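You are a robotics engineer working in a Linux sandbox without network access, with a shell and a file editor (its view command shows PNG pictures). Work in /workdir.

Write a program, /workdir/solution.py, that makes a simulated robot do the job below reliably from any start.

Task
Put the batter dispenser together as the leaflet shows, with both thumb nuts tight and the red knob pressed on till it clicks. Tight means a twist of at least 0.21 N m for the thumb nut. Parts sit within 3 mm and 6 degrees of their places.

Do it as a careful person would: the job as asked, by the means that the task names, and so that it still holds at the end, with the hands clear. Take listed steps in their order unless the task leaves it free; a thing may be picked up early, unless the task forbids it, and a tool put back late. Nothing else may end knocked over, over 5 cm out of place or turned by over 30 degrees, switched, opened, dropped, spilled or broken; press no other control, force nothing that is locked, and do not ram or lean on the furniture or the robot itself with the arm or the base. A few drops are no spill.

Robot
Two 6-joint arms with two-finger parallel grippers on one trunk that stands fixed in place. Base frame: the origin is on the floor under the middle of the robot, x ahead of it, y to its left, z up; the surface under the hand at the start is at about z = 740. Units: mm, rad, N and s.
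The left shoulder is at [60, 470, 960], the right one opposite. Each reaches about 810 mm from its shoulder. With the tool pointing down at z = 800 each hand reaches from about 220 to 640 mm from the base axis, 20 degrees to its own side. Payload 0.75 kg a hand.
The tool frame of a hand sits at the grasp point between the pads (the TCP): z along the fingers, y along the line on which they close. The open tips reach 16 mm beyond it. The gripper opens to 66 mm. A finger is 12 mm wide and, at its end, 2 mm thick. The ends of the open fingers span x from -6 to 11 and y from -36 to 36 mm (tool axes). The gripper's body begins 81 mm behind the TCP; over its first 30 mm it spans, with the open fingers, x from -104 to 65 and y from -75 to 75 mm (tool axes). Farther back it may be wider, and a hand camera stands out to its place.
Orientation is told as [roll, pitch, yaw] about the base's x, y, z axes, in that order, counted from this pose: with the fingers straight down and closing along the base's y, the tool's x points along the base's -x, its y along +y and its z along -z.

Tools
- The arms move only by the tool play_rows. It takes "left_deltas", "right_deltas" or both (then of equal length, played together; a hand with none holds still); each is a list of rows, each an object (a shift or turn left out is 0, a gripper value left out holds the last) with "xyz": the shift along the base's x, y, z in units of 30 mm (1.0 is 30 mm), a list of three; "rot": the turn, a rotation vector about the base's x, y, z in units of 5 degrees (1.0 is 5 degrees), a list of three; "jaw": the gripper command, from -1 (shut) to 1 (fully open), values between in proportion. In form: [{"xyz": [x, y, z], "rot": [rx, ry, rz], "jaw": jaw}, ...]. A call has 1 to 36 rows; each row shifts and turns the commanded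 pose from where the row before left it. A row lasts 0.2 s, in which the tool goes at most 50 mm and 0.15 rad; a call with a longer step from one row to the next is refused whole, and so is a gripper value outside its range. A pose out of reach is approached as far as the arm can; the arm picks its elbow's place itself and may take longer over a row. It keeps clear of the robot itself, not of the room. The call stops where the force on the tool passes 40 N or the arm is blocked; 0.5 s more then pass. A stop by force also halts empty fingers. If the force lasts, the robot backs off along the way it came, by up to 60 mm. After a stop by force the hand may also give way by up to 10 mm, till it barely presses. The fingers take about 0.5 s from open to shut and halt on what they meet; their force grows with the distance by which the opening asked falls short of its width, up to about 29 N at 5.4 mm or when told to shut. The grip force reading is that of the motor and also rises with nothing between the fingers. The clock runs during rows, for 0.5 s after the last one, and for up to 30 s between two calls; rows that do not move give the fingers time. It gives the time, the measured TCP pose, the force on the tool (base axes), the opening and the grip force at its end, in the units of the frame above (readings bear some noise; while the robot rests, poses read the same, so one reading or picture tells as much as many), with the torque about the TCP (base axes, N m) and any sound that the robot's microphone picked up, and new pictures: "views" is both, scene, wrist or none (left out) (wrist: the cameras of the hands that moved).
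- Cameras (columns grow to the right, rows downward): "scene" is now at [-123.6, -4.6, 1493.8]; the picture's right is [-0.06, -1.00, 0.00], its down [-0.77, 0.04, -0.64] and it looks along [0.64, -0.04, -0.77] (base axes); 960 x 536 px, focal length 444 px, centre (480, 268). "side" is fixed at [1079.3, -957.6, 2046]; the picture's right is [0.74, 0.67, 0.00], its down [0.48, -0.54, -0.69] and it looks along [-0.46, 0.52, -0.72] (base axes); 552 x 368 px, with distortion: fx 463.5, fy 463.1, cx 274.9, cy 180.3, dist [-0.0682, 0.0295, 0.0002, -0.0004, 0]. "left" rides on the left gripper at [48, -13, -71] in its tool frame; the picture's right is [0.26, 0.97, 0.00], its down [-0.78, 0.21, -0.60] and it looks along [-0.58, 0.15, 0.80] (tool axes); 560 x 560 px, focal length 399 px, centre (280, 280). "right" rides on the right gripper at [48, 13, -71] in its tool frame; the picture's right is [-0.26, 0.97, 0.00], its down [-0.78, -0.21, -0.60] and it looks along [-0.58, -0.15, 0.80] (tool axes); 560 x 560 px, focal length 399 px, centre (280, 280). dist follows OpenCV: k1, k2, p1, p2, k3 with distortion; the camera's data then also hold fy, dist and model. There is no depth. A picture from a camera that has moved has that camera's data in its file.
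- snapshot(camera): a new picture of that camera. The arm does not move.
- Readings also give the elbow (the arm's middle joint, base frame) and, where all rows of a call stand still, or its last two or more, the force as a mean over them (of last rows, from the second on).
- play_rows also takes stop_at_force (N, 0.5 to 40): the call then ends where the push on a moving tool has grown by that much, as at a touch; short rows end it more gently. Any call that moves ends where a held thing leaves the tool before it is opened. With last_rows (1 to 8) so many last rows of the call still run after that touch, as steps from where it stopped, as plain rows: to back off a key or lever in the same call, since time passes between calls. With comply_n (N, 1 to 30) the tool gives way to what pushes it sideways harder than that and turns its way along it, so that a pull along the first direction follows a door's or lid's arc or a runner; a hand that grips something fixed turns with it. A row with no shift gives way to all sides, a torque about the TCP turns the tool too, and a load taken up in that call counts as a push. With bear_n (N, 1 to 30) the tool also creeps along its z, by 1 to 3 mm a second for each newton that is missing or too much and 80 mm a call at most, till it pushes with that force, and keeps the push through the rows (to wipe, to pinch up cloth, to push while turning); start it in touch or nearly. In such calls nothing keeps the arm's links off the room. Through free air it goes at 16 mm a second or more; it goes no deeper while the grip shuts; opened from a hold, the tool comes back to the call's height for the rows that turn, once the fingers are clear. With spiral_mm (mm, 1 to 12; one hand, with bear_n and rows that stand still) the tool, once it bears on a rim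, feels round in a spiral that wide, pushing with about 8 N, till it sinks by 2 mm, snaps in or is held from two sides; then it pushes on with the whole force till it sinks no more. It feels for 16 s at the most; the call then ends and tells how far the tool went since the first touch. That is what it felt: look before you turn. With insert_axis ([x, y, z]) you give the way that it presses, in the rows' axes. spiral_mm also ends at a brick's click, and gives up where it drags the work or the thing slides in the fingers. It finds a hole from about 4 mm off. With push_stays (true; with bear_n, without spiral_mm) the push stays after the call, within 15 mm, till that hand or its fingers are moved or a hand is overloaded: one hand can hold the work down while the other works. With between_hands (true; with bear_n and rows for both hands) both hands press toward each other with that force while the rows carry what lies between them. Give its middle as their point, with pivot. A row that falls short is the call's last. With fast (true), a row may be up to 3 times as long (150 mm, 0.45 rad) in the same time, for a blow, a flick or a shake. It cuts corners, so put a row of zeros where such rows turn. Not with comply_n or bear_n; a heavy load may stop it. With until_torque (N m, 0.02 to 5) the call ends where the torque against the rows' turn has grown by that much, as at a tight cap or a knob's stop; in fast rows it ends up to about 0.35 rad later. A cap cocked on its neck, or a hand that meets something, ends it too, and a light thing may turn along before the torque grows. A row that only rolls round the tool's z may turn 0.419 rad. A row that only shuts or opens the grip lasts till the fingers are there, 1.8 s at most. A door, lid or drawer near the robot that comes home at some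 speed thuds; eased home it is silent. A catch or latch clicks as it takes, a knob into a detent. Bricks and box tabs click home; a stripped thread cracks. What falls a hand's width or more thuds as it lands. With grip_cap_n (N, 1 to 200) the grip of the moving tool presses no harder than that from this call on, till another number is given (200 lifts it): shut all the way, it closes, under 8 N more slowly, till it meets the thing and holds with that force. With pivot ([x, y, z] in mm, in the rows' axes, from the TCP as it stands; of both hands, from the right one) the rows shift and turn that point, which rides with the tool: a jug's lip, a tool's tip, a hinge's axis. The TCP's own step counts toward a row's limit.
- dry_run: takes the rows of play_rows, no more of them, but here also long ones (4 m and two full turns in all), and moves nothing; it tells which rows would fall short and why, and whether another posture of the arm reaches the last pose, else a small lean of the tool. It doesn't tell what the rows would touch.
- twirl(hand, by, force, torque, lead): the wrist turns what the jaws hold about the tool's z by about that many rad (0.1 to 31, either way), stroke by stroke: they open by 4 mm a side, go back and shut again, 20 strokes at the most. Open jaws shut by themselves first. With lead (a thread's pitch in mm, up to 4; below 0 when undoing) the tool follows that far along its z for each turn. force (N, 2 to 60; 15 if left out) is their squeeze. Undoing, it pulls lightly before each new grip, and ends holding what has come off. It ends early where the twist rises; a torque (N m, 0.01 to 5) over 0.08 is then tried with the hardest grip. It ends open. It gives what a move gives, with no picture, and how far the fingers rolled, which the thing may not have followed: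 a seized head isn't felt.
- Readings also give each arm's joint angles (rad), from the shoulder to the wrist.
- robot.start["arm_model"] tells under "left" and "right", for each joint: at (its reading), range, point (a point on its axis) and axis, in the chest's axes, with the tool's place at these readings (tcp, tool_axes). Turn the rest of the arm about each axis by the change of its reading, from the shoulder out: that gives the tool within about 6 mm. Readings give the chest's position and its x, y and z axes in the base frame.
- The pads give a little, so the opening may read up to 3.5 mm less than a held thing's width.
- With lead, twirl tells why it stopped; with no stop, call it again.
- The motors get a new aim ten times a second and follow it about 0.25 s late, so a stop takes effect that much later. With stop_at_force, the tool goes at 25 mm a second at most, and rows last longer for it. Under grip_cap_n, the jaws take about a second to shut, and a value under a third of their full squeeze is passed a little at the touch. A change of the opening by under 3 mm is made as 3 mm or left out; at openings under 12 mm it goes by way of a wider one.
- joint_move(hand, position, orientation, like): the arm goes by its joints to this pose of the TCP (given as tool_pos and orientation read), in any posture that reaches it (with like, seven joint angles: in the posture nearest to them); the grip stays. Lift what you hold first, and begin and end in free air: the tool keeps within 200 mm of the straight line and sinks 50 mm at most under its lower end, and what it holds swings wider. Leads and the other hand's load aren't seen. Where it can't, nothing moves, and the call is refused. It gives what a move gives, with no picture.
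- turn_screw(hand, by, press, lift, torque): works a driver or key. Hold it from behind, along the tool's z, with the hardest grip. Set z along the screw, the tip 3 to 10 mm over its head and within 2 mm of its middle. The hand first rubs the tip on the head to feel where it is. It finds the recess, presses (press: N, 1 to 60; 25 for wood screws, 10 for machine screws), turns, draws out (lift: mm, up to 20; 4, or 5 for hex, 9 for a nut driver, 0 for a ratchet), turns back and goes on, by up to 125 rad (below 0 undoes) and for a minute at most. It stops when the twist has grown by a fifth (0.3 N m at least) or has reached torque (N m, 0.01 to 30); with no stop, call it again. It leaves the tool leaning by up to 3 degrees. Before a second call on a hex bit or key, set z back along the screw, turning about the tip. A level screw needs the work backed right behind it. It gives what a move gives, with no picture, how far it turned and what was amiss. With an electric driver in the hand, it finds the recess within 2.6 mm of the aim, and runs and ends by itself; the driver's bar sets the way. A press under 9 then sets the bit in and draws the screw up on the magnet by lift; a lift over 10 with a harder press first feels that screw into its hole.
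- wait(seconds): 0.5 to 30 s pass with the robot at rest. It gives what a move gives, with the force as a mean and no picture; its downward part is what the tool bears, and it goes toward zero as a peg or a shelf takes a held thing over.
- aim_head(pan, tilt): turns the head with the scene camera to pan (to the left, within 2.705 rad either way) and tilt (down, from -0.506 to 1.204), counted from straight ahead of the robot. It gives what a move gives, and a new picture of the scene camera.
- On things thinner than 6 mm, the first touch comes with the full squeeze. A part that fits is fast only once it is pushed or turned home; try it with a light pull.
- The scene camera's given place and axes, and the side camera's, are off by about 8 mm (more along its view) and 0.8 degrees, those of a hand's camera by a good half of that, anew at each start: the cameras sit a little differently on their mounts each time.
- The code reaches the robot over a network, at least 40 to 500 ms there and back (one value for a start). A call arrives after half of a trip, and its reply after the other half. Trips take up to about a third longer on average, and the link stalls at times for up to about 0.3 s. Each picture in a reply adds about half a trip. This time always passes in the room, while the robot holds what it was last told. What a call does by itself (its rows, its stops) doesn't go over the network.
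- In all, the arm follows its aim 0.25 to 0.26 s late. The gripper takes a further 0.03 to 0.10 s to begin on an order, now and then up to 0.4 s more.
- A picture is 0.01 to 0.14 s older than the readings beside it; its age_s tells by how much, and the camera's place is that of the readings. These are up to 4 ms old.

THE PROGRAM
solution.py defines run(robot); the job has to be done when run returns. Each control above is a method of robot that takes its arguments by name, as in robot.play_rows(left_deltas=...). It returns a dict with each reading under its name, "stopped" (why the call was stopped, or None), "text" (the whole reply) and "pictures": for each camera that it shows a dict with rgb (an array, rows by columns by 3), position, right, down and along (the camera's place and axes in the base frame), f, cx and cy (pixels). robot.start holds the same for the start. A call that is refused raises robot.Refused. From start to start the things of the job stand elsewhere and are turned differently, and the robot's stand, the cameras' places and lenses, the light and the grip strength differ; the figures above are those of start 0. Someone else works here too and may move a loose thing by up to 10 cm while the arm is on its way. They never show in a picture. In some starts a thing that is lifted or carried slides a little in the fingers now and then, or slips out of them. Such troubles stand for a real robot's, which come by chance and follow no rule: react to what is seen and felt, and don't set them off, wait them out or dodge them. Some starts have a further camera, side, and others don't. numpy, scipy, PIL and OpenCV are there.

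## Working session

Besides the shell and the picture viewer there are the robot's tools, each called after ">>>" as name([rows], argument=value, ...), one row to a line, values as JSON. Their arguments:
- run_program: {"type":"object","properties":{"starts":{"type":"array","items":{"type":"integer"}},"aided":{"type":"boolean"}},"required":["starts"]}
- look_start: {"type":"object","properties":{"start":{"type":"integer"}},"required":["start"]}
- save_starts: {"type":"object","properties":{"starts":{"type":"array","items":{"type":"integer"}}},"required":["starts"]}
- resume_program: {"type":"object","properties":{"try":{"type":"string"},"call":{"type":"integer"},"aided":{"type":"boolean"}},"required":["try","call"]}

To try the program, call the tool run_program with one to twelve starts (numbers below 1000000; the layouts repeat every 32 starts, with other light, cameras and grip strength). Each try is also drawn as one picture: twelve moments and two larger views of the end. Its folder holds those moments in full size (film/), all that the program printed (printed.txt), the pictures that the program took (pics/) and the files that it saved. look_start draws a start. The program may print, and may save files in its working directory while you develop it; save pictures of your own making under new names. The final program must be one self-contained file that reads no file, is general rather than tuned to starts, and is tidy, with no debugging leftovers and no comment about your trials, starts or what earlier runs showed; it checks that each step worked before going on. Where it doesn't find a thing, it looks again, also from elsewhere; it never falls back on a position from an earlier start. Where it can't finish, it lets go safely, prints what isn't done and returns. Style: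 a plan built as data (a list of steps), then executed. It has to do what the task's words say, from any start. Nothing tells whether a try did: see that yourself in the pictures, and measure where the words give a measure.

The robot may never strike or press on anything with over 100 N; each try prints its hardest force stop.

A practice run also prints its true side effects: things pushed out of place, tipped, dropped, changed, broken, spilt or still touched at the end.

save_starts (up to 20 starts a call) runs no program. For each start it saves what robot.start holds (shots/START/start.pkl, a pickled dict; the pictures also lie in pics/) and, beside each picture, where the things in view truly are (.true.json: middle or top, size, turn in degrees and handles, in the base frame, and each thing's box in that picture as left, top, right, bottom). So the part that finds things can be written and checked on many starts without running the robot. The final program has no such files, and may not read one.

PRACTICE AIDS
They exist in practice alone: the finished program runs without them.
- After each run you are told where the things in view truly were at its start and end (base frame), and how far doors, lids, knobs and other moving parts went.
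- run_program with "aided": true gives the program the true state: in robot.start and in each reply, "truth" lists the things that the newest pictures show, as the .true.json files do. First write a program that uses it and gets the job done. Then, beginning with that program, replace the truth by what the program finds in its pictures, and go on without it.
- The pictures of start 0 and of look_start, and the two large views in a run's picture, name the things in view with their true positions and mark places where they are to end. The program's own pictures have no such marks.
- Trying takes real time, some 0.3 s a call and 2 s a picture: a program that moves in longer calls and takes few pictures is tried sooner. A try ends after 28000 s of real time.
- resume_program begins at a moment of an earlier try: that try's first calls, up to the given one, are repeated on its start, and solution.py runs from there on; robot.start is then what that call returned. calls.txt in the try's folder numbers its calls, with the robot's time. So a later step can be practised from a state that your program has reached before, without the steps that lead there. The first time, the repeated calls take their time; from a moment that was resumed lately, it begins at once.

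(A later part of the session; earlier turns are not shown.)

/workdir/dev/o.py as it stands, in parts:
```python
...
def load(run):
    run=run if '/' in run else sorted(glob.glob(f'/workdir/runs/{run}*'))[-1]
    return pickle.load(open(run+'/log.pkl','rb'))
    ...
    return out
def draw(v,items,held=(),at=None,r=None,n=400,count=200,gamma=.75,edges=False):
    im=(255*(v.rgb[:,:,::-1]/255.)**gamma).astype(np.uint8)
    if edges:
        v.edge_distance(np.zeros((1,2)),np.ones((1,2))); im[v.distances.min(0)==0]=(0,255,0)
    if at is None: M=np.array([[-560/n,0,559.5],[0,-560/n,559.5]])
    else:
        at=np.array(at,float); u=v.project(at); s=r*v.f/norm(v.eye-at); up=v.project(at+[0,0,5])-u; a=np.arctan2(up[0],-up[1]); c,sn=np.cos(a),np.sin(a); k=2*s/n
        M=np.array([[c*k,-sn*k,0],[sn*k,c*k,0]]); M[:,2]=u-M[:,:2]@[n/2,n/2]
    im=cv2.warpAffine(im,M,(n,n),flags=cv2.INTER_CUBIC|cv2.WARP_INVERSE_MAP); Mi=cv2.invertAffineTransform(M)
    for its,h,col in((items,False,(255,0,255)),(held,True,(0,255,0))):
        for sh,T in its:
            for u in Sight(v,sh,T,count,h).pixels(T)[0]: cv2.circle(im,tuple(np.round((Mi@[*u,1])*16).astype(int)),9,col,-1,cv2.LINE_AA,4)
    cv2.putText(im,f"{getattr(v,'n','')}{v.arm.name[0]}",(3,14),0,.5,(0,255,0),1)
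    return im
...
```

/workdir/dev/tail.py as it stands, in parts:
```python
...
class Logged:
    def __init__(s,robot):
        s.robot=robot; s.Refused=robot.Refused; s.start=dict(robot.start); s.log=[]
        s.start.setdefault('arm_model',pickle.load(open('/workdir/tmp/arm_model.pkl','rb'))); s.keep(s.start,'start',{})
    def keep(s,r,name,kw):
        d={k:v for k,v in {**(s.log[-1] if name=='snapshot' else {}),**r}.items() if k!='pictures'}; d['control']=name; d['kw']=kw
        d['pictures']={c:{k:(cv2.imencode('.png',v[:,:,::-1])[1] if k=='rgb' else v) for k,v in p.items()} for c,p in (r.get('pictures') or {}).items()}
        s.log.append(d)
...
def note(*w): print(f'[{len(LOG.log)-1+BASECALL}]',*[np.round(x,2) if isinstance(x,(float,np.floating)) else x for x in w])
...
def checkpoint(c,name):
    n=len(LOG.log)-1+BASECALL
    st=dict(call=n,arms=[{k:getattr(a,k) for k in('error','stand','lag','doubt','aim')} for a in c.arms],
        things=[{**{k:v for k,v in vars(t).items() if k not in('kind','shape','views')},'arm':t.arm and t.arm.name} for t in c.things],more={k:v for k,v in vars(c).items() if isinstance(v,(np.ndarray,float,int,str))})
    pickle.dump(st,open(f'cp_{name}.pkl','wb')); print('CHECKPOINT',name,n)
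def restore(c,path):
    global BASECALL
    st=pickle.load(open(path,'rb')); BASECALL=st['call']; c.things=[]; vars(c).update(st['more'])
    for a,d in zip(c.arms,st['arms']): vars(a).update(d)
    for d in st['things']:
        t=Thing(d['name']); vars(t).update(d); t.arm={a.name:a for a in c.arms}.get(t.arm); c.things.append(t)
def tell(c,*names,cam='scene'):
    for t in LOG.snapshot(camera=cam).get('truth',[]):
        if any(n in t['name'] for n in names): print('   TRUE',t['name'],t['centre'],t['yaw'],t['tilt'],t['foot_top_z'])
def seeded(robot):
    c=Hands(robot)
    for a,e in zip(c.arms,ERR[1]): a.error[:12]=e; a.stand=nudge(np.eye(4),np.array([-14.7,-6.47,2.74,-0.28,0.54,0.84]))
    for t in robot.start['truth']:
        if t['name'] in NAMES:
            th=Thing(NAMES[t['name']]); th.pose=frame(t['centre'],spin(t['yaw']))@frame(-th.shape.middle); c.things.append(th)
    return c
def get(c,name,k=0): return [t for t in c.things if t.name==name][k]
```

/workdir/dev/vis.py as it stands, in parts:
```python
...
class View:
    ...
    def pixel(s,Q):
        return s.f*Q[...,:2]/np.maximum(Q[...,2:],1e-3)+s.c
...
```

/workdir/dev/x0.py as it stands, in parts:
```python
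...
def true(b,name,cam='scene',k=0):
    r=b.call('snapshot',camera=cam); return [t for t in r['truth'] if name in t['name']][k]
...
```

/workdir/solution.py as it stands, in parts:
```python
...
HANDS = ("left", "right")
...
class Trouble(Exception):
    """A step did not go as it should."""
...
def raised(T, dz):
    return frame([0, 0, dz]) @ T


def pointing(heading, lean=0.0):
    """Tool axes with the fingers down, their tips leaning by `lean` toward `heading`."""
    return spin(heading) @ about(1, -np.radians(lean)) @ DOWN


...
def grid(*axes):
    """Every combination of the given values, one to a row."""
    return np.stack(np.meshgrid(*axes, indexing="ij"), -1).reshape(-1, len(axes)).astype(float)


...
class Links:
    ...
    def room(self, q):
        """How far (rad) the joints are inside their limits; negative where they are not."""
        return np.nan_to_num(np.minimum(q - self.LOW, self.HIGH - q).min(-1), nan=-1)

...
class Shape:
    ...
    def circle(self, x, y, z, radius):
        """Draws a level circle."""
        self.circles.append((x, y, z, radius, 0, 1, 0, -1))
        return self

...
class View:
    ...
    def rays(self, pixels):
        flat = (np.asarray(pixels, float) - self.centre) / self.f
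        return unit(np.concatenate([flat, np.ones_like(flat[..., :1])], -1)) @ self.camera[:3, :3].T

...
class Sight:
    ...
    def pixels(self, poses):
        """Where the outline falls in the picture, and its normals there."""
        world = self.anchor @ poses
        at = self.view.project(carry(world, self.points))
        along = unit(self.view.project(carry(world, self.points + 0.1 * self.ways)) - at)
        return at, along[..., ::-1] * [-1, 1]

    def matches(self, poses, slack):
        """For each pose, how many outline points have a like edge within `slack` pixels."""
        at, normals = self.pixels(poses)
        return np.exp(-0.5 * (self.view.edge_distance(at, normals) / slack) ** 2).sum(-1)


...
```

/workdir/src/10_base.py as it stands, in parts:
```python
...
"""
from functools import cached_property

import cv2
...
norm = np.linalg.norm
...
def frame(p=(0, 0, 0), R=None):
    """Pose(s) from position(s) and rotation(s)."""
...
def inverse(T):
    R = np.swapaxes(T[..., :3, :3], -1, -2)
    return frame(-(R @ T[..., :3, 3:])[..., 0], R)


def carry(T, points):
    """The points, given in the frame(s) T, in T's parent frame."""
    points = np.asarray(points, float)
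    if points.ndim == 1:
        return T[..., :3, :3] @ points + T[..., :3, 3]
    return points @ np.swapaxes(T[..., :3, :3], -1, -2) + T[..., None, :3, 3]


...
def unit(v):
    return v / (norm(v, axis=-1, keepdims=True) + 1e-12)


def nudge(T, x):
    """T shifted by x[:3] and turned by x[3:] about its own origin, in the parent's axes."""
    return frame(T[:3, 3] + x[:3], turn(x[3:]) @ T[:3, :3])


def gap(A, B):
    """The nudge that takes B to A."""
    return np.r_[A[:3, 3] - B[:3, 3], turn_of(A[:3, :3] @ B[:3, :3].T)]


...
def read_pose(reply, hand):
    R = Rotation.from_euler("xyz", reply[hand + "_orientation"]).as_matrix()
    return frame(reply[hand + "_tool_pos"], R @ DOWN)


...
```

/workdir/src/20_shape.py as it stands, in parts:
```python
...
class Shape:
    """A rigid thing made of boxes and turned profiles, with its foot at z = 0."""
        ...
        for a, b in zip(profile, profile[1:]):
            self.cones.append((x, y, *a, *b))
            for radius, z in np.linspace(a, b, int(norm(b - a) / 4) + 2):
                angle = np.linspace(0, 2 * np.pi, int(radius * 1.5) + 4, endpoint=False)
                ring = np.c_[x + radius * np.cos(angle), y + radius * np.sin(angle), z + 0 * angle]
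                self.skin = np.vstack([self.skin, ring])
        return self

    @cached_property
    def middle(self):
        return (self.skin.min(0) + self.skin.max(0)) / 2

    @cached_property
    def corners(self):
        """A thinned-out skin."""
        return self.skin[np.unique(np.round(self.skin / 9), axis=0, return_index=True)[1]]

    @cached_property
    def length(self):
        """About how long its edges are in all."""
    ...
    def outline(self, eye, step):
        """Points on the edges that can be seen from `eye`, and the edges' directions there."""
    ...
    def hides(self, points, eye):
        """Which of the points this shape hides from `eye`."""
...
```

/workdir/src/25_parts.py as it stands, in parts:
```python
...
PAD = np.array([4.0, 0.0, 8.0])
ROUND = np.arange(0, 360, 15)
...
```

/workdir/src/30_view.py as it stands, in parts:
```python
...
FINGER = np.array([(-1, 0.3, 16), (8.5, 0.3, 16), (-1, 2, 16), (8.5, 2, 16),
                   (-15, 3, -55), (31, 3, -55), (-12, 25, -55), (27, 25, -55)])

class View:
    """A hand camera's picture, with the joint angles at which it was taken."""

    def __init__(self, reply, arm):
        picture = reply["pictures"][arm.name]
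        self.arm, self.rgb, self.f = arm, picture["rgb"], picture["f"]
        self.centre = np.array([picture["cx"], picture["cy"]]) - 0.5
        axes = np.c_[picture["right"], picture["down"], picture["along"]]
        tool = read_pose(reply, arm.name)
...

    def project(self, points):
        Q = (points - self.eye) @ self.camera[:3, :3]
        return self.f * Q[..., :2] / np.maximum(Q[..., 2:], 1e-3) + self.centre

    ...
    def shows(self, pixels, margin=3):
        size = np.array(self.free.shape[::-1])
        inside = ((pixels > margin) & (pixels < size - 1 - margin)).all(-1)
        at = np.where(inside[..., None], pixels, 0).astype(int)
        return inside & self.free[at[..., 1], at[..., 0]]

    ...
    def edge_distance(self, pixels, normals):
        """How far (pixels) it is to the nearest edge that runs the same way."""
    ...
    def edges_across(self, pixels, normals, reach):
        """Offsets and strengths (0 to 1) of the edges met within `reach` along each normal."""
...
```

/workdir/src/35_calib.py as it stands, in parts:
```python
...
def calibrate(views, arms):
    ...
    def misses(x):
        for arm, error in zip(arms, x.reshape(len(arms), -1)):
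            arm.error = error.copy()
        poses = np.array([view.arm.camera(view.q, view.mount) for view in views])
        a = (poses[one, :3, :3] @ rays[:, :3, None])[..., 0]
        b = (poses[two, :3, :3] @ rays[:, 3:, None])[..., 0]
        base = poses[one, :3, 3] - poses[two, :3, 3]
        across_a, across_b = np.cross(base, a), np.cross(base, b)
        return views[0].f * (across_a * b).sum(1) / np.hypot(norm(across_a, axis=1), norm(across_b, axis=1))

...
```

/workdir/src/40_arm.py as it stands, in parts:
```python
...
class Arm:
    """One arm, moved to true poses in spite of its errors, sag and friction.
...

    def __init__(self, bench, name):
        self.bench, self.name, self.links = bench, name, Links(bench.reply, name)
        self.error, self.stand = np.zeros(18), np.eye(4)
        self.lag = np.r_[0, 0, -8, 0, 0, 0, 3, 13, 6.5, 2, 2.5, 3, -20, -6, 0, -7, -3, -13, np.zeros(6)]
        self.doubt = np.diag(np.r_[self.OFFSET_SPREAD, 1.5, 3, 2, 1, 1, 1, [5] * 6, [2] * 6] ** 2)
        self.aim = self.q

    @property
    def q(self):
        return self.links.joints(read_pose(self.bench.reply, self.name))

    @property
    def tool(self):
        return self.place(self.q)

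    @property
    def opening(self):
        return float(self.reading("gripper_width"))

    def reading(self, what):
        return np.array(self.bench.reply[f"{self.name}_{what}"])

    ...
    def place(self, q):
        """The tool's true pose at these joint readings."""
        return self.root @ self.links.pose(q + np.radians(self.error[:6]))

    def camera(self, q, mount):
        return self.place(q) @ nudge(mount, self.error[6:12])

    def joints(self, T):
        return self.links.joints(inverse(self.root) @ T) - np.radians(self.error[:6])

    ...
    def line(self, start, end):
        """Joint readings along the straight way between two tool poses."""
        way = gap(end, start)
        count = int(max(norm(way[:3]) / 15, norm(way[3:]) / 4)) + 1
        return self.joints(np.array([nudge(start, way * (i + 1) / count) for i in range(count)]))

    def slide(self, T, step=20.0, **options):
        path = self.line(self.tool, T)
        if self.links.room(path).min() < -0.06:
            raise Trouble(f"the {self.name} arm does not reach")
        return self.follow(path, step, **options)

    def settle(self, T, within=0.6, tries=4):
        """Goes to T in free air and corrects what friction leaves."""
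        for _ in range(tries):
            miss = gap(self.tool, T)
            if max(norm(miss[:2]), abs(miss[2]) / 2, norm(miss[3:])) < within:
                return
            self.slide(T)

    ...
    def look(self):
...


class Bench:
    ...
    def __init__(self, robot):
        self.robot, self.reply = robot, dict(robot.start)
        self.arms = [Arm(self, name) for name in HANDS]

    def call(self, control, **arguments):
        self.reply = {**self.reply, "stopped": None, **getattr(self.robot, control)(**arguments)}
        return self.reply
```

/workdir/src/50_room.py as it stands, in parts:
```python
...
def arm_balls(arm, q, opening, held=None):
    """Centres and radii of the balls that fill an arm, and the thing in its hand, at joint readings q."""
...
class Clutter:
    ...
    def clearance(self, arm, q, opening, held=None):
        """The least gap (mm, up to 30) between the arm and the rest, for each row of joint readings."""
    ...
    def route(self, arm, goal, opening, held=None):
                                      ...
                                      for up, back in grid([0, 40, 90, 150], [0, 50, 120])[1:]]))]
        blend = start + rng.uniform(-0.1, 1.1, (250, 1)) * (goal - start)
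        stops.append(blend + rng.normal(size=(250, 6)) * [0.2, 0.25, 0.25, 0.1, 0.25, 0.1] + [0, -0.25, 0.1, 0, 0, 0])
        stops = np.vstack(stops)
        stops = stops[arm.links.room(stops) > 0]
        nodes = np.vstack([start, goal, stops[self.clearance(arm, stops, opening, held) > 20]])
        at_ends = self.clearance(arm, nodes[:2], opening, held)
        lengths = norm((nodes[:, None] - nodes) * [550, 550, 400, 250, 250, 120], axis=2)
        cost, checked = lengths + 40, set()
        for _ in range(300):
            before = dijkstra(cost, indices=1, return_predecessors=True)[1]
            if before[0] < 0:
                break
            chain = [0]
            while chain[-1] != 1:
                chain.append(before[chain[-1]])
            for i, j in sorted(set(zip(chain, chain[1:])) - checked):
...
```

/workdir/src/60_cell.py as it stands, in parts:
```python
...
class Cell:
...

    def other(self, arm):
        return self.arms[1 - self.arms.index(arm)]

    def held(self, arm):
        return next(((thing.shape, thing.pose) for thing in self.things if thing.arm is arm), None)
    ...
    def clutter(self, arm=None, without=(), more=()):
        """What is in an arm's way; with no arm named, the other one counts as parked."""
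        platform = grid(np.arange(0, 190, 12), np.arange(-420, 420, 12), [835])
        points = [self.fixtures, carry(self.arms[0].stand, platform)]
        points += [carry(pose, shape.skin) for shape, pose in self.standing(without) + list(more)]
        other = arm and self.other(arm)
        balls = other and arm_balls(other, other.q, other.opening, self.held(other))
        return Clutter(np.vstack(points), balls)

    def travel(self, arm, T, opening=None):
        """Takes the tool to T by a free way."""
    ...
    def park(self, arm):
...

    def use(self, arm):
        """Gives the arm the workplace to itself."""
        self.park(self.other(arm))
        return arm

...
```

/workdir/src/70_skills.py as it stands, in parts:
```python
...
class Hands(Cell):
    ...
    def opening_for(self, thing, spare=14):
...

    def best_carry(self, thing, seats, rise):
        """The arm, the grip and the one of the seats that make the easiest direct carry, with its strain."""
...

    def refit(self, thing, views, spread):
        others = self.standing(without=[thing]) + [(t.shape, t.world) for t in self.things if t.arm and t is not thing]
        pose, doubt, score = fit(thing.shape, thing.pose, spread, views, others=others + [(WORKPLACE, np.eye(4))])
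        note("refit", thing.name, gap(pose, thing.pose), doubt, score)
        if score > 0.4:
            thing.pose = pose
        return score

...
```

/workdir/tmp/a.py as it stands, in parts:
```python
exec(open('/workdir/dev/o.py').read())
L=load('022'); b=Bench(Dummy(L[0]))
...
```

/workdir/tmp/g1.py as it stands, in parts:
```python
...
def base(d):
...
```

View /workdir/tmp/m.png

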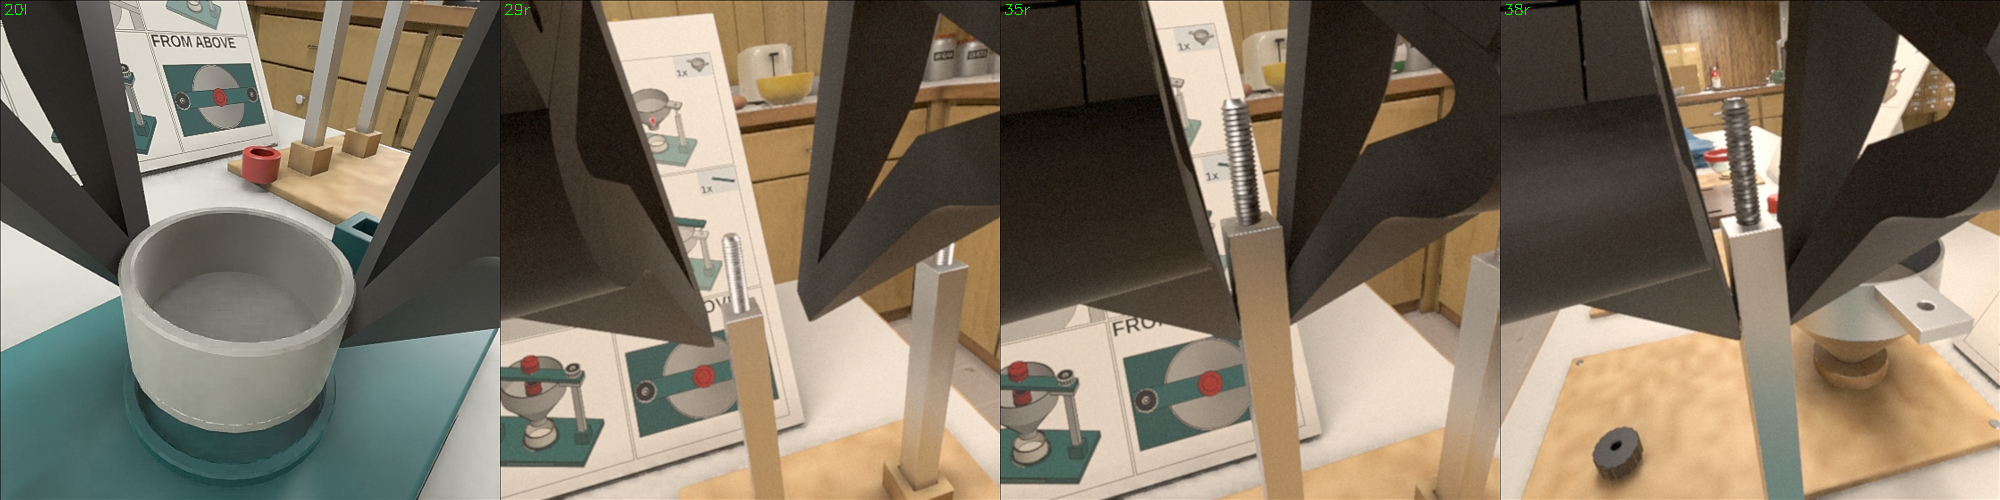

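```bash
cd /workdir && python3 - <<'E'
import json,glob,collections
S=collections.defaultdict(set)
for f in glob.glob('shots/*/pics/*.true.json'):
    d=json.load(open(f))
    for t in (d if isinstance(d,list) else d.get('things',d.get('truth',[]))): S[t['name']].add(tuple(t['size']))
for k,v in S.items():
    if len(v)<6: print(k,v)
E
cat > src/32_fit.py <<'E'

# ---------------------------------------------------------------- fitting shapes to pictures

class Guess:
    """A shape's pose, in the room or in the hand of `arm`, to be bettered from pictures.

    It is held toward its first value by `spread`: mm along, and degrees about,
    the room's or the hand's axes, turning about the shape's point `pivot`.
    """

    def __init__(self, shape, pose, spread, pivot=None, arm=None):
        self.shape, self.pose, self.first, self.arm = shape, pose, pose, arm
        self.spread = self.doubt = np.array(spread, float)
        self.pivot = frame(shape.middle if pivot is None else pivot)
        self.score = self.seen = 0

    def nudged(self, pose, x):
        """The pose after the nudge(s) x."""
        centred = pose @ self.pivot
        turned = Rotation.from_rotvec(np.radians(x[..., 3:])).as_matrix() @ centred[:3, :3]
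        return frame(centred[:3, 3] + x[..., :3], turned) @ inverse(self.pivot)

    @property
    def moved(self):
        return gap(self.pose @ self.pivot, self.first @ self.pivot)


class Sight:
    """The part of a guess's outline that one view would show, in about `count` points at most.

    `others` are the (shape, pose) of things in the room that may stand in the way.
    """

    def __init__(self, view, guess, count, others=()):
        self.view, self.anchor = view, view.anchor(guess.arm)
        world = self.anchor @ guess.pose
        points, ways = guess.shape.outline(carry(inverse(world), view.eye), guess.shape.length / count)
        there = carry(world, points)
        seen = view.shows(view.project(there)) & (norm(there - view.eye, axis=1) > 20)
        seen[seen] = ~hidden(there[seen], view.eye, others, view.other_arm)
        self.points, self.ways = points[seen], ways[seen]

    def pixels(self, poses):
        """Where the outline falls in the picture, and its normals there."""
        world = self.anchor @ poses
        at = self.view.project(carry(world, self.points))
        along = unit(self.view.project(carry(world, self.points + 0.1 * self.ways)) - at)
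        return at, along[..., ::-1] * [-1, 1]

    def matches(self, poses, slack):
        """For each pose, how many outline points have a like edge within `slack` pixels."""
        return np.exp(-0.5 * (self.view.edge_distance(*self.pixels(poses)) / slack) ** 2).sum(-1)


def hidden(points, eye, shapes, balls):
    """Which points are hidden from the eye(s) by the placed shapes or by the balls."""
    hit, way = np.zeros(len(points), bool), eye - points
    for centres, radii in [balls] + [(carry(pose, shape.middle[None]), shape.radius) for shape, pose in shapes]:
        to = centres - points[:, None]
        share = np.clip((to * way[:, None]).sum(2) / (way * way).sum(1)[:, None], 0, 1)
        near = (norm(to - share[..., None] * way[:, None], axis=2) < radii).any(1) & ~hit
        if centres is balls[0]:
            hit, rest = near, iter(shapes)
            continue
        shape, pose = next(rest)
        if near.any():
            hit[near] = shape.hides(carry(inverse(pose), points[near]), carry(inverse(pose), (points + way)[near]))
    return hit


def others_than(guess, guesses, view, others):
    return list(others) + [(g.shape, view.anchor(g.arm) @ g.pose) for g in guesses if g is not guess]


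def polish(guesses, views, others=(), focus=None, reaches=(6, 4, 3, 2, 2)):
    """Draws the guesses' outlines onto the nearby edges, to a fraction of a pixel.

    With `focus`, the edges near these points count most, and every view but the
    first may shift a little, so that the guesses come out right against each other.
    """
    loose = [] if focus is None else views[1:]
    spread = np.concatenate([guess.spread for guess in guesses] + [VIEW_SPREAD] * len(loose))
    for reach in reaches:
        rows, offsets, strengths, weights = [], [], [], []
        for (i, guess), view in product(enumerate(guesses), views):
            sight = Sight(view, guess, 400 if focus is None else 1000, others_than(guess, guesses, view, others))
            if len(sight.points) == 0:
                continue
            at, normals = sight.pixels(guess.pose)
            world = sight.anchor @ guess.pose
            there, axes = carry(world, sight.points), sight.anchor[:3, :3]
            slope, J = view.slope(there, normals), np.zeros((len(at), len(spread)))
            lever = np.radians(there - (world @ guess.pivot)[:3, 3])
            J[:, 6 * i:6 * i + 6] = np.c_[slope @ axes, np.cross(lever, slope) @ axes]
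            if view in loose:
                k = 6 * (len(guesses) + loose.index(view))
                J[:, k:k + 6] = -np.c_[slope, np.cross(np.radians(there - view.eye), slope)]
            offset, strength = view.edges_across(at, normals, reach)
            apart = 0 * at[:, 0] if focus is None else norm(there[:, None] - focus, axis=2).min(1)
            rows.append(J)
            offsets.append(offset)
            strengths.append(strength)
            weights.append(0.15 / (1 + (apart / 50) ** 2))
        if not rows:
            return
        J, offset, strength, x = np.vstack(rows), np.vstack(offsets), np.vstack(strengths), 0 * spread
        strayed = np.concatenate([guess.moved for guess in guesses] + [view.shift for view in loose])
        for scale in np.geomspace(0.5 * reach, max(0.2 * reach, 0.6), 6):
            share = strength * np.exp(-0.5 * ((offset - (J @ x)[:, None]) / scale) ** 2)
            total = share.sum(1) + 1e-9
            weight = np.concatenate(weights) * total / (total + 0.25) * np.minimum(1, 1.5 * share.max(1))
            weight /= max(scale, 1) ** 2
            H = J.T @ (weight[:, None] * J) + np.diag(spread ** -2)
            x = np.linalg.solve(H, J.T @ (weight * (share * offset).sum(1) / total) - strayed / spread ** 2)
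        x, doubts = x.reshape(-1, 6), np.sqrt(np.diag(np.linalg.inv(H))).reshape(-1, 6)
        for guess, step, doubt in zip(guesses, x, doubts):
            guess.pose, guess.doubt = guess.nudged(guess.pose, step), doubt
        for view, step in zip(loose, x[len(guesses):]):
            view.move(view.shift + step)


def judge(guess, views, others=()):
    """Scores a guess by the share of its visible outline that the pictures bear out."""
    sights = [Sight(view, guess, 400, others) for view in views]
    guess.seen = sum(len(sight.points) for sight in sights)
    guess.score = sum(sight.matches(guess.pose, 1.5) for sight in sights) / (guess.seen + 10)
    return guess.score


def fit(guess, views, others=()):
    """Finds the pose that fits the pictures best: by a narrowing random search, then polished."""
    rng, best, plain = np.random.default_rng(0), np.zeros((1, 6)), copy(guess)
    for width, slack in [(1, 6), (0.5, 4), (0.3, 3), (0.15, 2), (0.08, 1.5)]:
        sights = [Sight(view, guess, 90, others) for view in views]
        x = np.vstack([best, best[rng.integers(len(best), size=700)] + width * guess.spread * rng.normal(size=(700, 6))])
        poses = guess.nudged(guess.first, x)
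        score = sum(s.matches(poses, slack) for s in sights) / (sum(len(s.points) for s in sights) + 1)
        order = np.argsort(0.004 * ((x / guess.spread) ** 2).sum(1) - score)
        best, guess.pose = x[order[:10]], poses[order[0]]
    for start in (guess, plain):
        polish([start], views, others)
        judge(start, views, others)
    if plain.score >= guess.score:
        vars(guess).update(vars(plain))
    return guess
E
python3 - <<'E'
import re
p='/workdir/src/32_fit.py'; s=open(p).read()
a=s.index('def hidden('); b=s.index('def others_than')
s=s[:a]+'''def passes(points, eyes, centres, radii):
    """Which of the lines from the points to their eyes pass through any of the balls."""
    way, to = (eyes - points)[:, None], centres - points[:, None]
    share = np.clip((to * way).sum(2) / (way * way).sum(2), 0, 1)
    return (norm(to - share[..., None] * way, axis=2) < radii).any(1)


def hidden(points, eye, shapes, balls):
    """Which points are hidden from the eye(s) by the placed shapes or by the balls."""
    eyes = np.broadcast_to(eye, points.shape)
    hit = passes(points, eyes, *balls)
    for shape, pose in shapes:
        near = passes(points, eyes, carry(pose, shape.middle), shape.radius) & ~hit
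        if near.any():
            hit[near] = shape.hides(carry(inverse(pose), points[near]), carry(inverse(pose), eyes[near]))
    return hit


'''+s[b:]
s=s.replace("class Guess:","VIEW_SPREAD = np.array([1.2, 1.2, 1.2, 0.25, 0.25, 0.25])\n\n\nclass Guess:",1)
open(p,'w').write(s)

p='/workdir/src/10_base.py'; s=open(p).read()
s=s.replace("from functools import cached_property\n","from copy import copy\nfrom functools import cached_property\nfrom itertools import product\n")
open(p,'w').write(s)

p='/workdir/src/20_shape.py'; s=open(p).read()
s=s.replace('''    @cached_property
    def middle(self):
        return (self.skin.min(0) + self.skin.max(0)) / 2
''','''    def plus(self, other, offset):
        """A new shape: this one and the other, shifted by `offset`."""
        both, (dx, dy, dz) = Shape(self.colour), offset
        both.lines = self.lines + [np.add(line, offset) for line in other.lines]
        both.boxes = self.boxes + [np.add(box, offset) for box in other.boxes]
        both.circles = self.circles + [(x + dx, y + dy, z + dz, *rest) for x, y, z, *rest in other.circles]
        both.cones = self.cones + [np.add(cone, (dx, dy, 0, dz, 0, dz)) for cone in other.cones]
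        both.skin = np.vstack([self.skin, other.skin + offset])
        return both

    @cached_property
    def middle(self):
        return (self.skin.min(0) + self.skin.max(0)) / 2

    @cached_property
    def radius(self):
        return norm(self.skin - self.middle, axis=1).max()
''')
open(p,'w').write(s)

p='/workdir/src/30_view.py'; s=open(p).read()
a=s.index('class View:'); b=s.index('    def project(')
s=s[:a]+'''def finger_mask(project, opening, size):
    """The pixels that the hand leaves free; `project` takes points in the tool's frame."""
    hand = np.zeros(size, np.uint8)
    for side in (-1, 1):
        corners = (FINGER + [0, opening / 2, 0]) * [1, side, 1]
        cv2.fillConvexPoly(hand, cv2.convexHull(project(corners).astype(np.int32)), 1)
    hand[int(420 + 2 * opening):] = 1
    return cv2.dilate(hand, np.ones((13, 13), np.uint8)) == 0


class View:
    """A hand camera's picture, with the joint angles of both arms when it was taken."""

    def __init__(self, reply, arm):
        picture = reply["pictures"][arm.name]
        self.arm, self.rgb, self.f = arm, picture["rgb"], picture["f"]
        self.centre = np.array([picture["cx"], picture["cy"]]) - 0.5
        axes = np.c_[picture["right"], picture["down"], picture["along"]]
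        self.joints = {a: a.links.joints(read_pose(reply, a.name)) for a in (arm, arm.other)}
        self.openings = {a: reply[a.name + "_gripper_width"] for a in (arm, arm.other)}
        self.mount = inverse(read_pose(reply, arm.name)) @ frame(picture["position"], Rotation.from_matrix(axes).as_matrix())
        self.spots = self.distances = None
        self.locate()

    def locate(self):
        """Works out the camera's pose and what the arms hide, by their present calibration."""
        other = self.arm.other
        self.tools = {arm: arm.place(q) for arm, q in self.joints.items()}
        self.other_arm = arm_balls(other, self.joints[other], self.openings[other])
        self.move(np.zeros(6))
        self.free = finger_mask(lambda points: self.project(carry(self.tools[self.arm], points)),
                                self.openings[self.arm], self.rgb.shape[:2])

    def move(self, shift):
        self.shift, self.camera = shift, nudge(self.arm.camera(self.joints[self.arm], self.mount), shift)
        self.eye = self.camera[:3, 3]

    def anchor(self, arm):
        """The frame in which a thing's pose is told: the room's, or that of the tool that holds it."""
        return np.eye(4) if arm is None else self.tools[arm]

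    @cached_property
    def soft(self):
        return cv2.GaussianBlur(self.rgb.astype(np.float32), (0, 0), 0.7)

    def slope(self, points, normals):
        """How far each point's image moves along its normal for each mm that the point moves."""
        Q = (points - self.eye) @ self.camera[:3, :3]
        return self.f / Q[:, 2:] * np.c_[normals, -(normals * Q[:, :2]).sum(1) / Q[:, 2]] @ self.camera[:3, :3].T

'''+s[b:]
open(p,'w').write(s)

p='/workdir/src/35_calib.py'; s=open(p).read()
s=s.replace("view.arm.camera(view.q, view.mount)","view.arm.camera(view.joints[view.arm], view.mount)")
open(p,'w').write(s)
p='/workdir/src/40_arm.py'; s=open(p).read()
s=s.replace('''    @property
    def q(self):''','''    @property
    def other(self):
        return next(arm for arm in self.bench.arms if arm is not self)

    @property
    def q(self):''')
open(p,'w').write(s)
p='/workdir/dev/o.py'; s=open(p).read()
s=s.replace("for u in Sight(v,sh,T,count,h).pixels(T)[0]:","for u in Sight(v,Guess(sh,T,[1]*6,arm=(holder or v.arm) if h else None),count,others).pixels(T)[0]:").replace("edges=False):","edges=False,holder=None,others=()):")
open(p,'w').write(s)
E
```

```text
dispenser base {(190.0, 110.0, 38.0)}
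drip catcher {(52.0, 52.0, 26.0)}
square post {(12.0, 12.0, 163.0)}
batter funnel {(186.0, 107.0, 105.0)}
valve rod {(28.0, 28.0, 134.0)}
coil spring {(15.0, 15.0, 30.0)}
portion ring {(27.0, 27.0, 18.0)}
bridge bar {(186.0, 26.0, 8.0)}
thumb nut {(28.0, 28.0, 17.0)}
lift knob {(30.0, 30.0, 23.0)}
number ball {(15.0, 15.0, 15.0)}
batter dispenser leaflet {(420.0, 193.0, 265.0)}
upper globe half {(108.0, 108.0, 75.0)}
```

```bash
cd /workdir && python3 - <<'E'
p='/workdir/src/40_arm.py'; s=open(p).read()
s=s.replace('''        self.arms = [Arm(self, name) for name in HANDS]
''','''        self.arms = [Arm(self, name) for name in HANDS]
        for arm in self.arms:
            arm.first_view = View(self.reply, arm)
''')
open(p,'w').write(s)

p='/workdir/src/50_room.py'; s=open(p).read()
a=s.index("        cost, checked = lengths + 40, set()")
s=s[:a]+'''        for widening in (0.25, 0.08, 0):
            def free(i, j):
                q = np.linspace(nodes[i], nodes[j], int(lengths[i, j] / 12) + 3)
                away = norm(arm.place(q)[:, None, :3, 3] - ends[:, :3, 3], axis=2)
                needed = np.minimum(16, (at_ends - 1.5 + widening * away).min(1))
                return (self.clearance(arm, q, opening, held) >= needed).all()

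            chain = shortest_chain(lengths + 40, free)
            if chain:
                return nodes[chain[1:]]
        raise Trouble(f"no free way for the {arm.name} arm")


def shortest_chain(cost, free):
    """The cheapest chain of nodes from 0 to 1 whose links are all free, if one is soon found."""
    checked = set()
    for _ in range(200):
        before, chain = dijkstra(cost, indices=1, return_predecessors=True)[1], [0]
        if before[0] < 0:
            break
        while chain[-1] != 1:
            chain.append(before[chain[-1]])
        for link in sorted(set(zip(chain, chain[1:])) - checked):
            if not free(*link):
                cost[link] = cost[link[::-1]] = 0
                break
            checked.add(link)
        else:
            return chain
    return None
'''
open(p,'w').write(s)

p='/workdir/src/60_cell.py'; s=open(p).read()
s=s.replace('''    def other(self, arm):
        return self.arms[1 - self.arms.index(arm)]

''','').replace("other = arm and self.other(arm)","other = arm and arm.other").replace("self.park(self.other(arm))","self.park(arm.other)")
s+='''
    def vantage(self, arm, points, apart=(), nearest=130):
        """A tool pose whose camera sees the points well, from another side than the eyes `apart`."""
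        view, centre = arm.first_view, points.mean(0)
        heading, lean, far = grid(ROUND, [-20, 0, 15, 30, 45, 60], nearest * np.array([1, 1.3, 1.65, 2.1])).T
        aim = view.rays([280, 170]) @ view.tools[arm][:3, :3]
        R = pointing(heading, lean)
        T = frame(centre - far[:, None] * (R @ aim) - R @ view.mount[:3, 3], R)
        T = T[arm.links.room(arm.joints(T)) > 0.06]
        T = T[self.clutter(arm).clearance(arm, arm.joints(T), 66) > 24] if len(T) else T
        if len(T) == 0:
            return None
        eyes, other = carry(T, view.mount[:3, 3]), arm.other
        shapes = [(thing.shape, thing.world) for thing in self.things if thing.pose is not None]
        near = points + 14 * unit(eyes[:, None] - points)
        covered = hidden(near.reshape(-1, 3), np.repeat(eyes, len(points), 0), shapes,
                         arm_balls(other, other.q, other.opening)).reshape(len(T), -1)
        seen = view.shows(view.project(carry(view.tools[arm] @ inverse(T), points)), 50) & ~covered
        ways = unit(eyes - centre)
        cost = (norm(eyes - centre, axis=1) / 150 + 4 * (1 - seen.mean(1)) + 3 * (ways[:, 2] - 0.7) ** 2
                + 0.2 * norm(arm.joints(T) - arm.q, axis=1))
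        for eye in apart:
            cost += 1.5 * (ways @ unit(eye - centre)) ** 2
        return T[cost.argmin()] if seen[cost.argmin()].any() else None

    def watch(self, arm, points, apart=(), nearest=130):
        """Points an empty hand's camera at the points; tells whether it could."""
        T = self.vantage(arm, points, apart, nearest)
        if T is not None:
            self.travel(arm, T, 66)
        return T is not None

    def withdraw(self, arm):
        """Draws the open hand straight away from what it has let go of."""
        clutter, T = self.clutter(arm), arm.tool
        choices = []
        for up, back in grid([0, 20, 45], [0, 25, 45, 70])[1:]:
            end = raised(T, up) @ frame([0, 0, -back])
            path = arm.line(T, end)
            if arm.links.room(path).min() > -0.03:
                clear = clutter.clearance(arm, path, arm.opening)
                choices.append((3 * min(clear.min(), 4) + min(clear[-1], 18) - 0.05 * (up + back), len(choices), end))
        if choices:
            arm.slide(max(choices)[2], 12)
'''
open(p,'w').write(s)

p='/workdir/src/70_skills.py'; s=open(p).read()
a=s.index("    def refit(self")
s=s[:a]+'''    def scenery(self, without):
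        """Shapes and poses of all that may hide the things named."""
        return [(t.shape, t.world) for t in self.things if t.pose is not None and t not in without]

    def refit(self, thing, views, spread):
        guess = fit(Guess(thing.shape, thing.pose, spread), views, self.scenery([thing]))
        note("refit", thing.name, guess.moved, guess.doubt, guess.score)
        if guess.score > 0.4:
            thing.pose = guess.pose
        return guess.score

    def in_hand(self, thing, scale=1.0):
        """A guess at how the thing sits in the fingers."""
        spread = [2, 1, 2, 4, 4, 4] if thing.name == "funnel" else [1.5, 0.5, 1.5, 1.5, 4, 1.5]
        return Guess(thing.shape, thing.pose, scale * np.array(spread), carry(inverse(thing.pose), PAD), thing.arm)

    def pick(self, thing, arm, grip):
        self.use(arm)
        self.travel(arm, thing.pose @ grip @ frame([0, 0, -45]), self.opening_for(thing))
        thing.views = thing.views[-2:] + [arm.look()]
        self.refit(thing, thing.views, [2, 2, 1, 2, 2, 2])
        T = thing.pose @ grip
        arm.slide(T @ frame([0, 0, -20]))
        arm.settle(T @ frame([0, 0, -20]), 1.5, 2)
        arm.slide(T, 8)
        arm.settle(T, 1.2, 2)
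        before = arm.tool
        width = arm.grip(0, thing.kind.force)
        note("gripped", thing.name, width, gap(before, T), gap(arm.tool, before))
        thing.pose, thing.arm = inverse(before) @ thing.pose, arm
        thing.pose[1, 3] -= carry(thing.pose, carry(grip, PAD))[1]
        arm.slide(raised(arm.tool, 30), 6)
        guess = fit(self.in_hand(thing), [arm.look()], self.scenery([thing]))
        note("held", thing.name, guess.moved, guess.doubt, guess.score)
        if guess.score > 0.3:
            thing.pose = guess.pose

    def line_up(self, thing, host, marks, watched, scale=0.6):
        """Looks at a held thing and its host with both hands, and fits the two to each other."""
        views = [thing.arm.look()] + ([thing.arm.other.look()] if watched else [])
        guesses = [self.in_hand(thing, scale), host.guess()]
        others = self.scenery([thing, host])
        for guess in guesses:
            fit(guess, views, others_than(guess, guesses, views[0], others))
        polish(guesses, views, others, carry(host.pose, marks), reaches=(4, 3, 2, 2))
        for guess, part in zip(guesses, (thing, host)):
            judge(guess, views, others_than(guess, guesses, views[0], others))
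            note("  lined", part.name, guess.moved, guess.doubt, guess.score, guess.seen)
            if guess.score > 0.3:
                part.pose = guess.pose
        note("  shift", views[-1].shift)
        self.last = views
        return min(guess.score for guess in guesses)

    def insert(self, thing, host, seat, entry, marks, within=0.7, tries=10):
        """Lowers a held thing onto its seat on the host; the two first meet `entry` above it, at the marks."""
        arm = thing.arm

        def above(height):
            return host.pose @ raised(seat, height) @ inverse(thing.pose)

        self.travel(arm, above(entry + 14))
        watched = self.watch(arm.other, carry(host.pose, marks), [carry(arm.tool, arm.first_view.mount[:3, 3])])
        self.line_up(thing, host, marks, watched)
        for _ in range(tries):
            arm.slide(above(entry + 6), 8)
            self.line_up(thing, host, marks, watched, 0.4)
            arm.slide(above(entry + 3))
            arm.settle(above(entry + 3), within, 3)
            note("hover", gap(thing.world, host.pose @ raised(seat, entry)))
            arm.slide(above(entry - 6), 1.5, pressing=True)
            off = gap(thing.world, host.pose @ raised(seat, entry))
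            note("peck", off, arm.reading("force"))
            if off[2] < -3.2:
                return watched
            arm.slide(raised(arm.tool, 8), 4)
        raise Trouble(f"the {thing.name} does not go in")

    def let_go(self, thing):
        arm = thing.arm
        thing.pose, thing.arm, thing.views = thing.world, None, []
        arm.grip(self.opening_for(thing, 10))
        self.withdraw(arm)
'''
open(p,'w').write(s)
p='/workdir/src/25_parts.py'; s=open(p).read()
s+='''
    def guess(self):
        """A guess at how far the thing may have strayed since it was last seen."""
        if self.name == "rod":
            return Guess(self.shape, self.pose, [0.8, 0.8, 0.8, 2, 2, 0.1], (0, 0, 12))
        return Guess(self.shape, self.pose, [1, 1, 0.7, 0.15, 0.15, 0.4])
'''
open(p,'w').write(s)
p='/workdir/dev/tail.py'; s=open(p).read()
s=s.replace("s.keep(s.start,'start',{})","s.keep(s.start,'start',{})\n        if not all(h in s.start.get('pictures',{}) for h in HANDS):\n            s.start['pictures']={h:s.snapshot(camera=h)['pictures'][h] for h in HANDS}")
s=s.replace("if k not in('kind','shape','views')},","if k not in('kind','shape','views')},'shape':{k:v for k,v in vars(t.shape).items()},")
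s=s.replace("vars(t).update(d); t.arm=","vars(t).update(d); t.shape=Shape(); vars(t.shape).update(d['shape']); t.arm=")
s+='''
def overlay(c,name,at,r=45,views=None):
    ims=[]
    for v in views or c.last:
        im=(255*(v.rgb[:,:,::-1]/255.)**.75).astype(np.uint8); n=500
        if r is None: M=np.array([[-560/n,0,559.5],[0,-560/n,559.5]])
        else:
            u=v.project(at); s=r*v.f/norm(v.eye-at); up=v.project(at+[0,0,5])-u; a=np.arctan2(up[0],-up[1]); co,sn=np.cos(a),np.sin(a); k=2*s/n
            M=np.array([[co*k,-sn*k,0],[sn*k,co*k,0]]); M[:,2]=u-M[:,:2]@[n/2,n/2]
        im=cv2.warpAffine(im,M,(n,n),flags=cv2.INTER_CUBIC|cv2.WARP_INVERSE_MAP); Mi=cv2.invertAffineTransform(M)
        for t in c.things:
            if t.pose is None: continue
            for u in Sight(v,Guess(t.shape,t.pose,[1]*6,arm=t.arm),t.shape.length/3,c.scenery([t])).pixels(t.pose)[0]: cv2.circle(im,tuple(np.round((Mi@[*u,1])*16).clip(-1e6,1e6).astype(int)),9,(0,255,0) if t.arm else (255,0,255),-1,cv2.LINE_AA,4)
        ims.append(im)
    cv2.imwrite(f'o_{name}.png',np.hstack(ims))
'''
open(p,'w').write(s)
E
cat > dev/e22.py <<'E'
def carry_to(c,th,seat,rise):
    cost,arm,grip,s=c.best_carry(th,seat@th.kind.turns,rise); note('carry',th.name,arm.name,cost,grip[:3,3],np.degrees(np.arccos(-grip[2,2])))
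    c.pick(th,arm,grip); return s
def merge(c,base,th,at): base.shape=base.shape.plus(th.shape,at); c.things.remove(th)
def put(c,th,host,at,entry,marks,name,**kw):
    seat=inverse(host.pose)@carry_to(c,th,host.pose@frame(at),entry+14); marks=np.array(marks,float); arm=th.arm
    w=c.insert(th,host,seat,entry,marks,**kw); overlay(c,name+'a',carry(host.pose,marks).mean(0),45 if len(marks)==1 else 110)
    off=gap(th.world,host.pose@seat); arm.slide(frame([*off[:2],0])@host.pose@raised(seat,-2)@inverse(th.pose),2.5,pressing=True)
    c.line_up(th,host,marks,w,1); note('seated',th.name,gap(th.world,host.pose@seat),arm.reading('force')); overlay(c,name+'b',carry(host.pose,marks).mean(0),45 if len(marks)==1 else 110)
    c.let_go(th); tell(c,th.name if th.name!='cup' else 'drip')
def experiment(robot):
    c=seeded(robot); L,R=c.arms; base=get(c,'base')
    c.use(L); vs=[]
    for T in(frame([330,60,900],pointing(-50,20)),frame([360,-20,900],pointing(-10,15)),frame([330,250,880],pointing(-90,10))):
        c.travel(L,T); vs.append(L.look())
    c.refit(base,vs[:2],[2,2,1,.3,.3,2]); cup=get(c,'cup'); c.refit(cup,vs[2:],[3,3,2,12,12,1]); cup.views=vs[2:]
    put(c,cup,base,(0,0,14),4,[(0,0,18)],'cup',within=1.2); merge(c,base,cup,(0,0,14))
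    for k,x in((0,-78),(1,78)):
        p=get(c,'post'); put(c,p,base,(x,0,14),24,[(x,0,38)],f'post{k}'); merge(c,base,p,(x,0,14))
    checkpoint(c,'posts')
    f=get(c,'funnel'); put(c,f,base,(0,0,53.5),26,[(-78,0,177),(78,0,177)],'funnel'); merge(c,base,f,(0,0,53.5))
    checkpoint(c,'funnel')
E
sh mk.sh dev/e22.py; python3 -c "import ast;ast.parse(open('solution.py').read())"
```

```text
(no output)
```

>>> run_program(starts=[1], aided=true)

```text
start 1: the program ran to its end; ended at 375 s after 208 calls; force stops 0; side effects: batter funnel is still touched; picture: runs/023_start1/film.png
truly, at the start (base frame, mm): dispenser base middle [423.0, -20.0, 759.0], turned -88.0 degrees; drip catcher middle [309.0, 282.0, 758.0], turned 113.0 degrees; square post middle [530.0, -195.0, 829.0], turned -90.0 degrees; square post middle [530.0, -270.0, 829.0], turned -90.0 degrees; batter funnel middle [505.0, 185.0, 800.0], turned -90.0 degrees; valve rod middle [435.0, -270.0, 815.0], turned -90.0 degrees; coil spring middle [456.0, -226.0, 763.0], turned -14.0 degrees; portion ring middle [540.0, -151.0, 757.0], turned -80.0 degrees; bridge bar middle [311.0, -28.0, 754.0], turned -92.0 degrees; thumb nut middle [255.0, -57.0, 748.0], turned -75.0 degrees; thumb nut middle [335.0, 147.0, 756.0], turned 78.0 degrees; lift knob middle [254.0, -176.0, 751.0], turned 4.0 degrees
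truly, at the end (base frame, mm): dispenser base middle [423.0, -20.0, 759.0], turned -88.0 degrees; drip catcher middle [425.0, -21.0, 767.0], turned -28.0 degrees; square post middle [420.0, 58.0, 835.0], turned 3.0 degrees; square post middle [427.0, -98.0, 835.0], turned -87.0 degrees; batter funnel middle [425.0, -24.0, 879.0], turned -85.0 degrees; valve rod middle [435.0, -270.0, 815.0], turned -90.0 degrees; coil spring middle [456.0, -226.0, 763.0], turned -14.0 degrees; portion ring middle [540.0, -151.0, 757.0], turned -80.0 degrees; bridge bar middle [311.0, -28.0, 754.0], turned -92.0 degrees; thumb nut middle [255.0, -57.0, 748.0], turned -75.0 degrees; thumb nut middle [335.0, 147.0, 756.0], turned 78.0 degrees; lift knob middle [254.0, -176.0, 751.0], turned 4.0 degrees; batter dispenser leaflet middle [691.0, -25.0, 873.0], turned -90.0 degrees; number ball middle [315.0, 365.0, 762.0], turned -90.0 degrees; number ball middle [370.0, 392.0, 762.0], turned -90.0 degrees
 -0.04  0.01 -0.03  0.14 -0.2 ] [0.42 0.35 0.56 0.46 0.42 0.69] 0.6 182
[174]   lined base [-0.03 -0.12  0.07  0.01  0.01  0.01] [0.65 0.56 0.62 0.14 0.15 0.35] 0.66 155
[174]   shift [ 0.05  0.   -0.31 -0.06  0.02 -0.  ]
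[175] hover [ 0.25  0.22  2.47  0.   -0.06  0.13]
[176] peck [ 1.71 -2.28 -1.35 -0.49 -0.44 -0.29] [-2.1  3.   0.6]
[180]   lined funnel [-0.12 -0.03 -0.01 -0.22 -0.37  0.09] [0.4  0.35 0.56 0.46 0.41 0.61] 0.58 184
[180]   lined base [-0.06  0.16  0.03  0.01  0.01  0.  ] [0.65 0.58 0.61 0.14 0.14 0.35] 0.67 157
[180]   shift [ 0.12  0.12 -0.35 -0.06  0.02  0.01]
[183] hover [ 0.51 -0.25  2.39 -0.1  -0.03  0.02]
[184] peck [ 2.89 -2.4   0.32 -0.73 -0.7   0.04] [ 4.  -4.8  0.4]
[188]   lined funnel [ 0.11 -0.06  0.05 -0.04 -0.04  0.09] [0.42 0.33 0.56 0.49 0.42 0.67] 0.58 186
[188]   lined base [ 0.12 -0.1   0.08  0.01  0.01  0.  ] [0.67 0.57 0.63 0.14 0.15 0.36] 0.65 149
[188]   shift [-0.07 -0.12 -0.2  -0.03  0.02 -0.01]
[191] hover [-0.03 -0.12  2.25  0.13  0.15 -0.  ]
[192] peck [ 1.52 -1.93  0.87 -0.58 -0.38  0.01] [-5.2  6.9 -3.5]
[196]   lined funnel [ 0.01 -0.01  0.04  0.07 -0.48 -0.42] [0.36 0.34 0.55 0.46 0.41 0.6 ] 0.57 185
[196]   lined base [ 0.    0.16  0.05  0.02  0.01 -0.04] [0.65 0.55 0.6  0.14 0.14 0.35] 0.68 157
[196]   shift [ 0.01  0.08 -0.15 -0.06 -0.01  0.01]
[200] hover [ 0.56 -0.91  3.41 -0.13 -0.07  0.01]
[201] peck [ 3.1  -3.92  0.55 -0.83 -0.72 -0.03] [ 5.  -7.2  1.3]
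[205]   lined funnel [-0.   -0.07  0.09 -0.22 -0.03  0.05] [0.42 0.32 0.55 0.47 0.43 0.7 ] 0.58 185
[205]   lined base [-0.02  0.02  0.05  0.01  0.01 -0.  ] [0.67 0.56 0.63 0.14 0.15 0.36] 0.67 145
[205]   shift [ 0.01  0.05 -0.23 -0.06  0.    0.01]
[206] hover [ 0.16  0.38  3.48  0.09 -0.12  0.08]
[207] peck [ 1.25 -4.36 -0.12 -0.77 -0.36 -0.41] [-4.4  5.7 -0.2]
Traceback (most recent call last):
  File "solution.py", line 1218, in run
    try: experiment(LOG)
         ~~~~~~~~~~^^^^^
  File "solution.py", line 1281, in experiment
    f=get(c,'funnel'); put(c,f,base,(0,0,53.5),26,[(-78,0,177),(78,0,177)],'funnel'); merge(c,base,f,(0,0,53.5))
                       ~~~^^^^^^^^^^^^^^^^^^^^^^^^^^^^^^^^^^^^^^^^^^^^^^^^^^^^^^^^^^
  File "solution.py", line 1267, in put
    w=c.insert(th,host,seat,entry,marks,**kw); overlay(c,name+'a',carry(host.pose,marks).mean(0),45 if len(marks)==1 else 110)
  File "solution.py", line 1190, in insert
    raise Trouble(f"the {thing.name} does not go in")
<run_path>.Trouble: the funnel does not go in

calls 208 cpu 30
```

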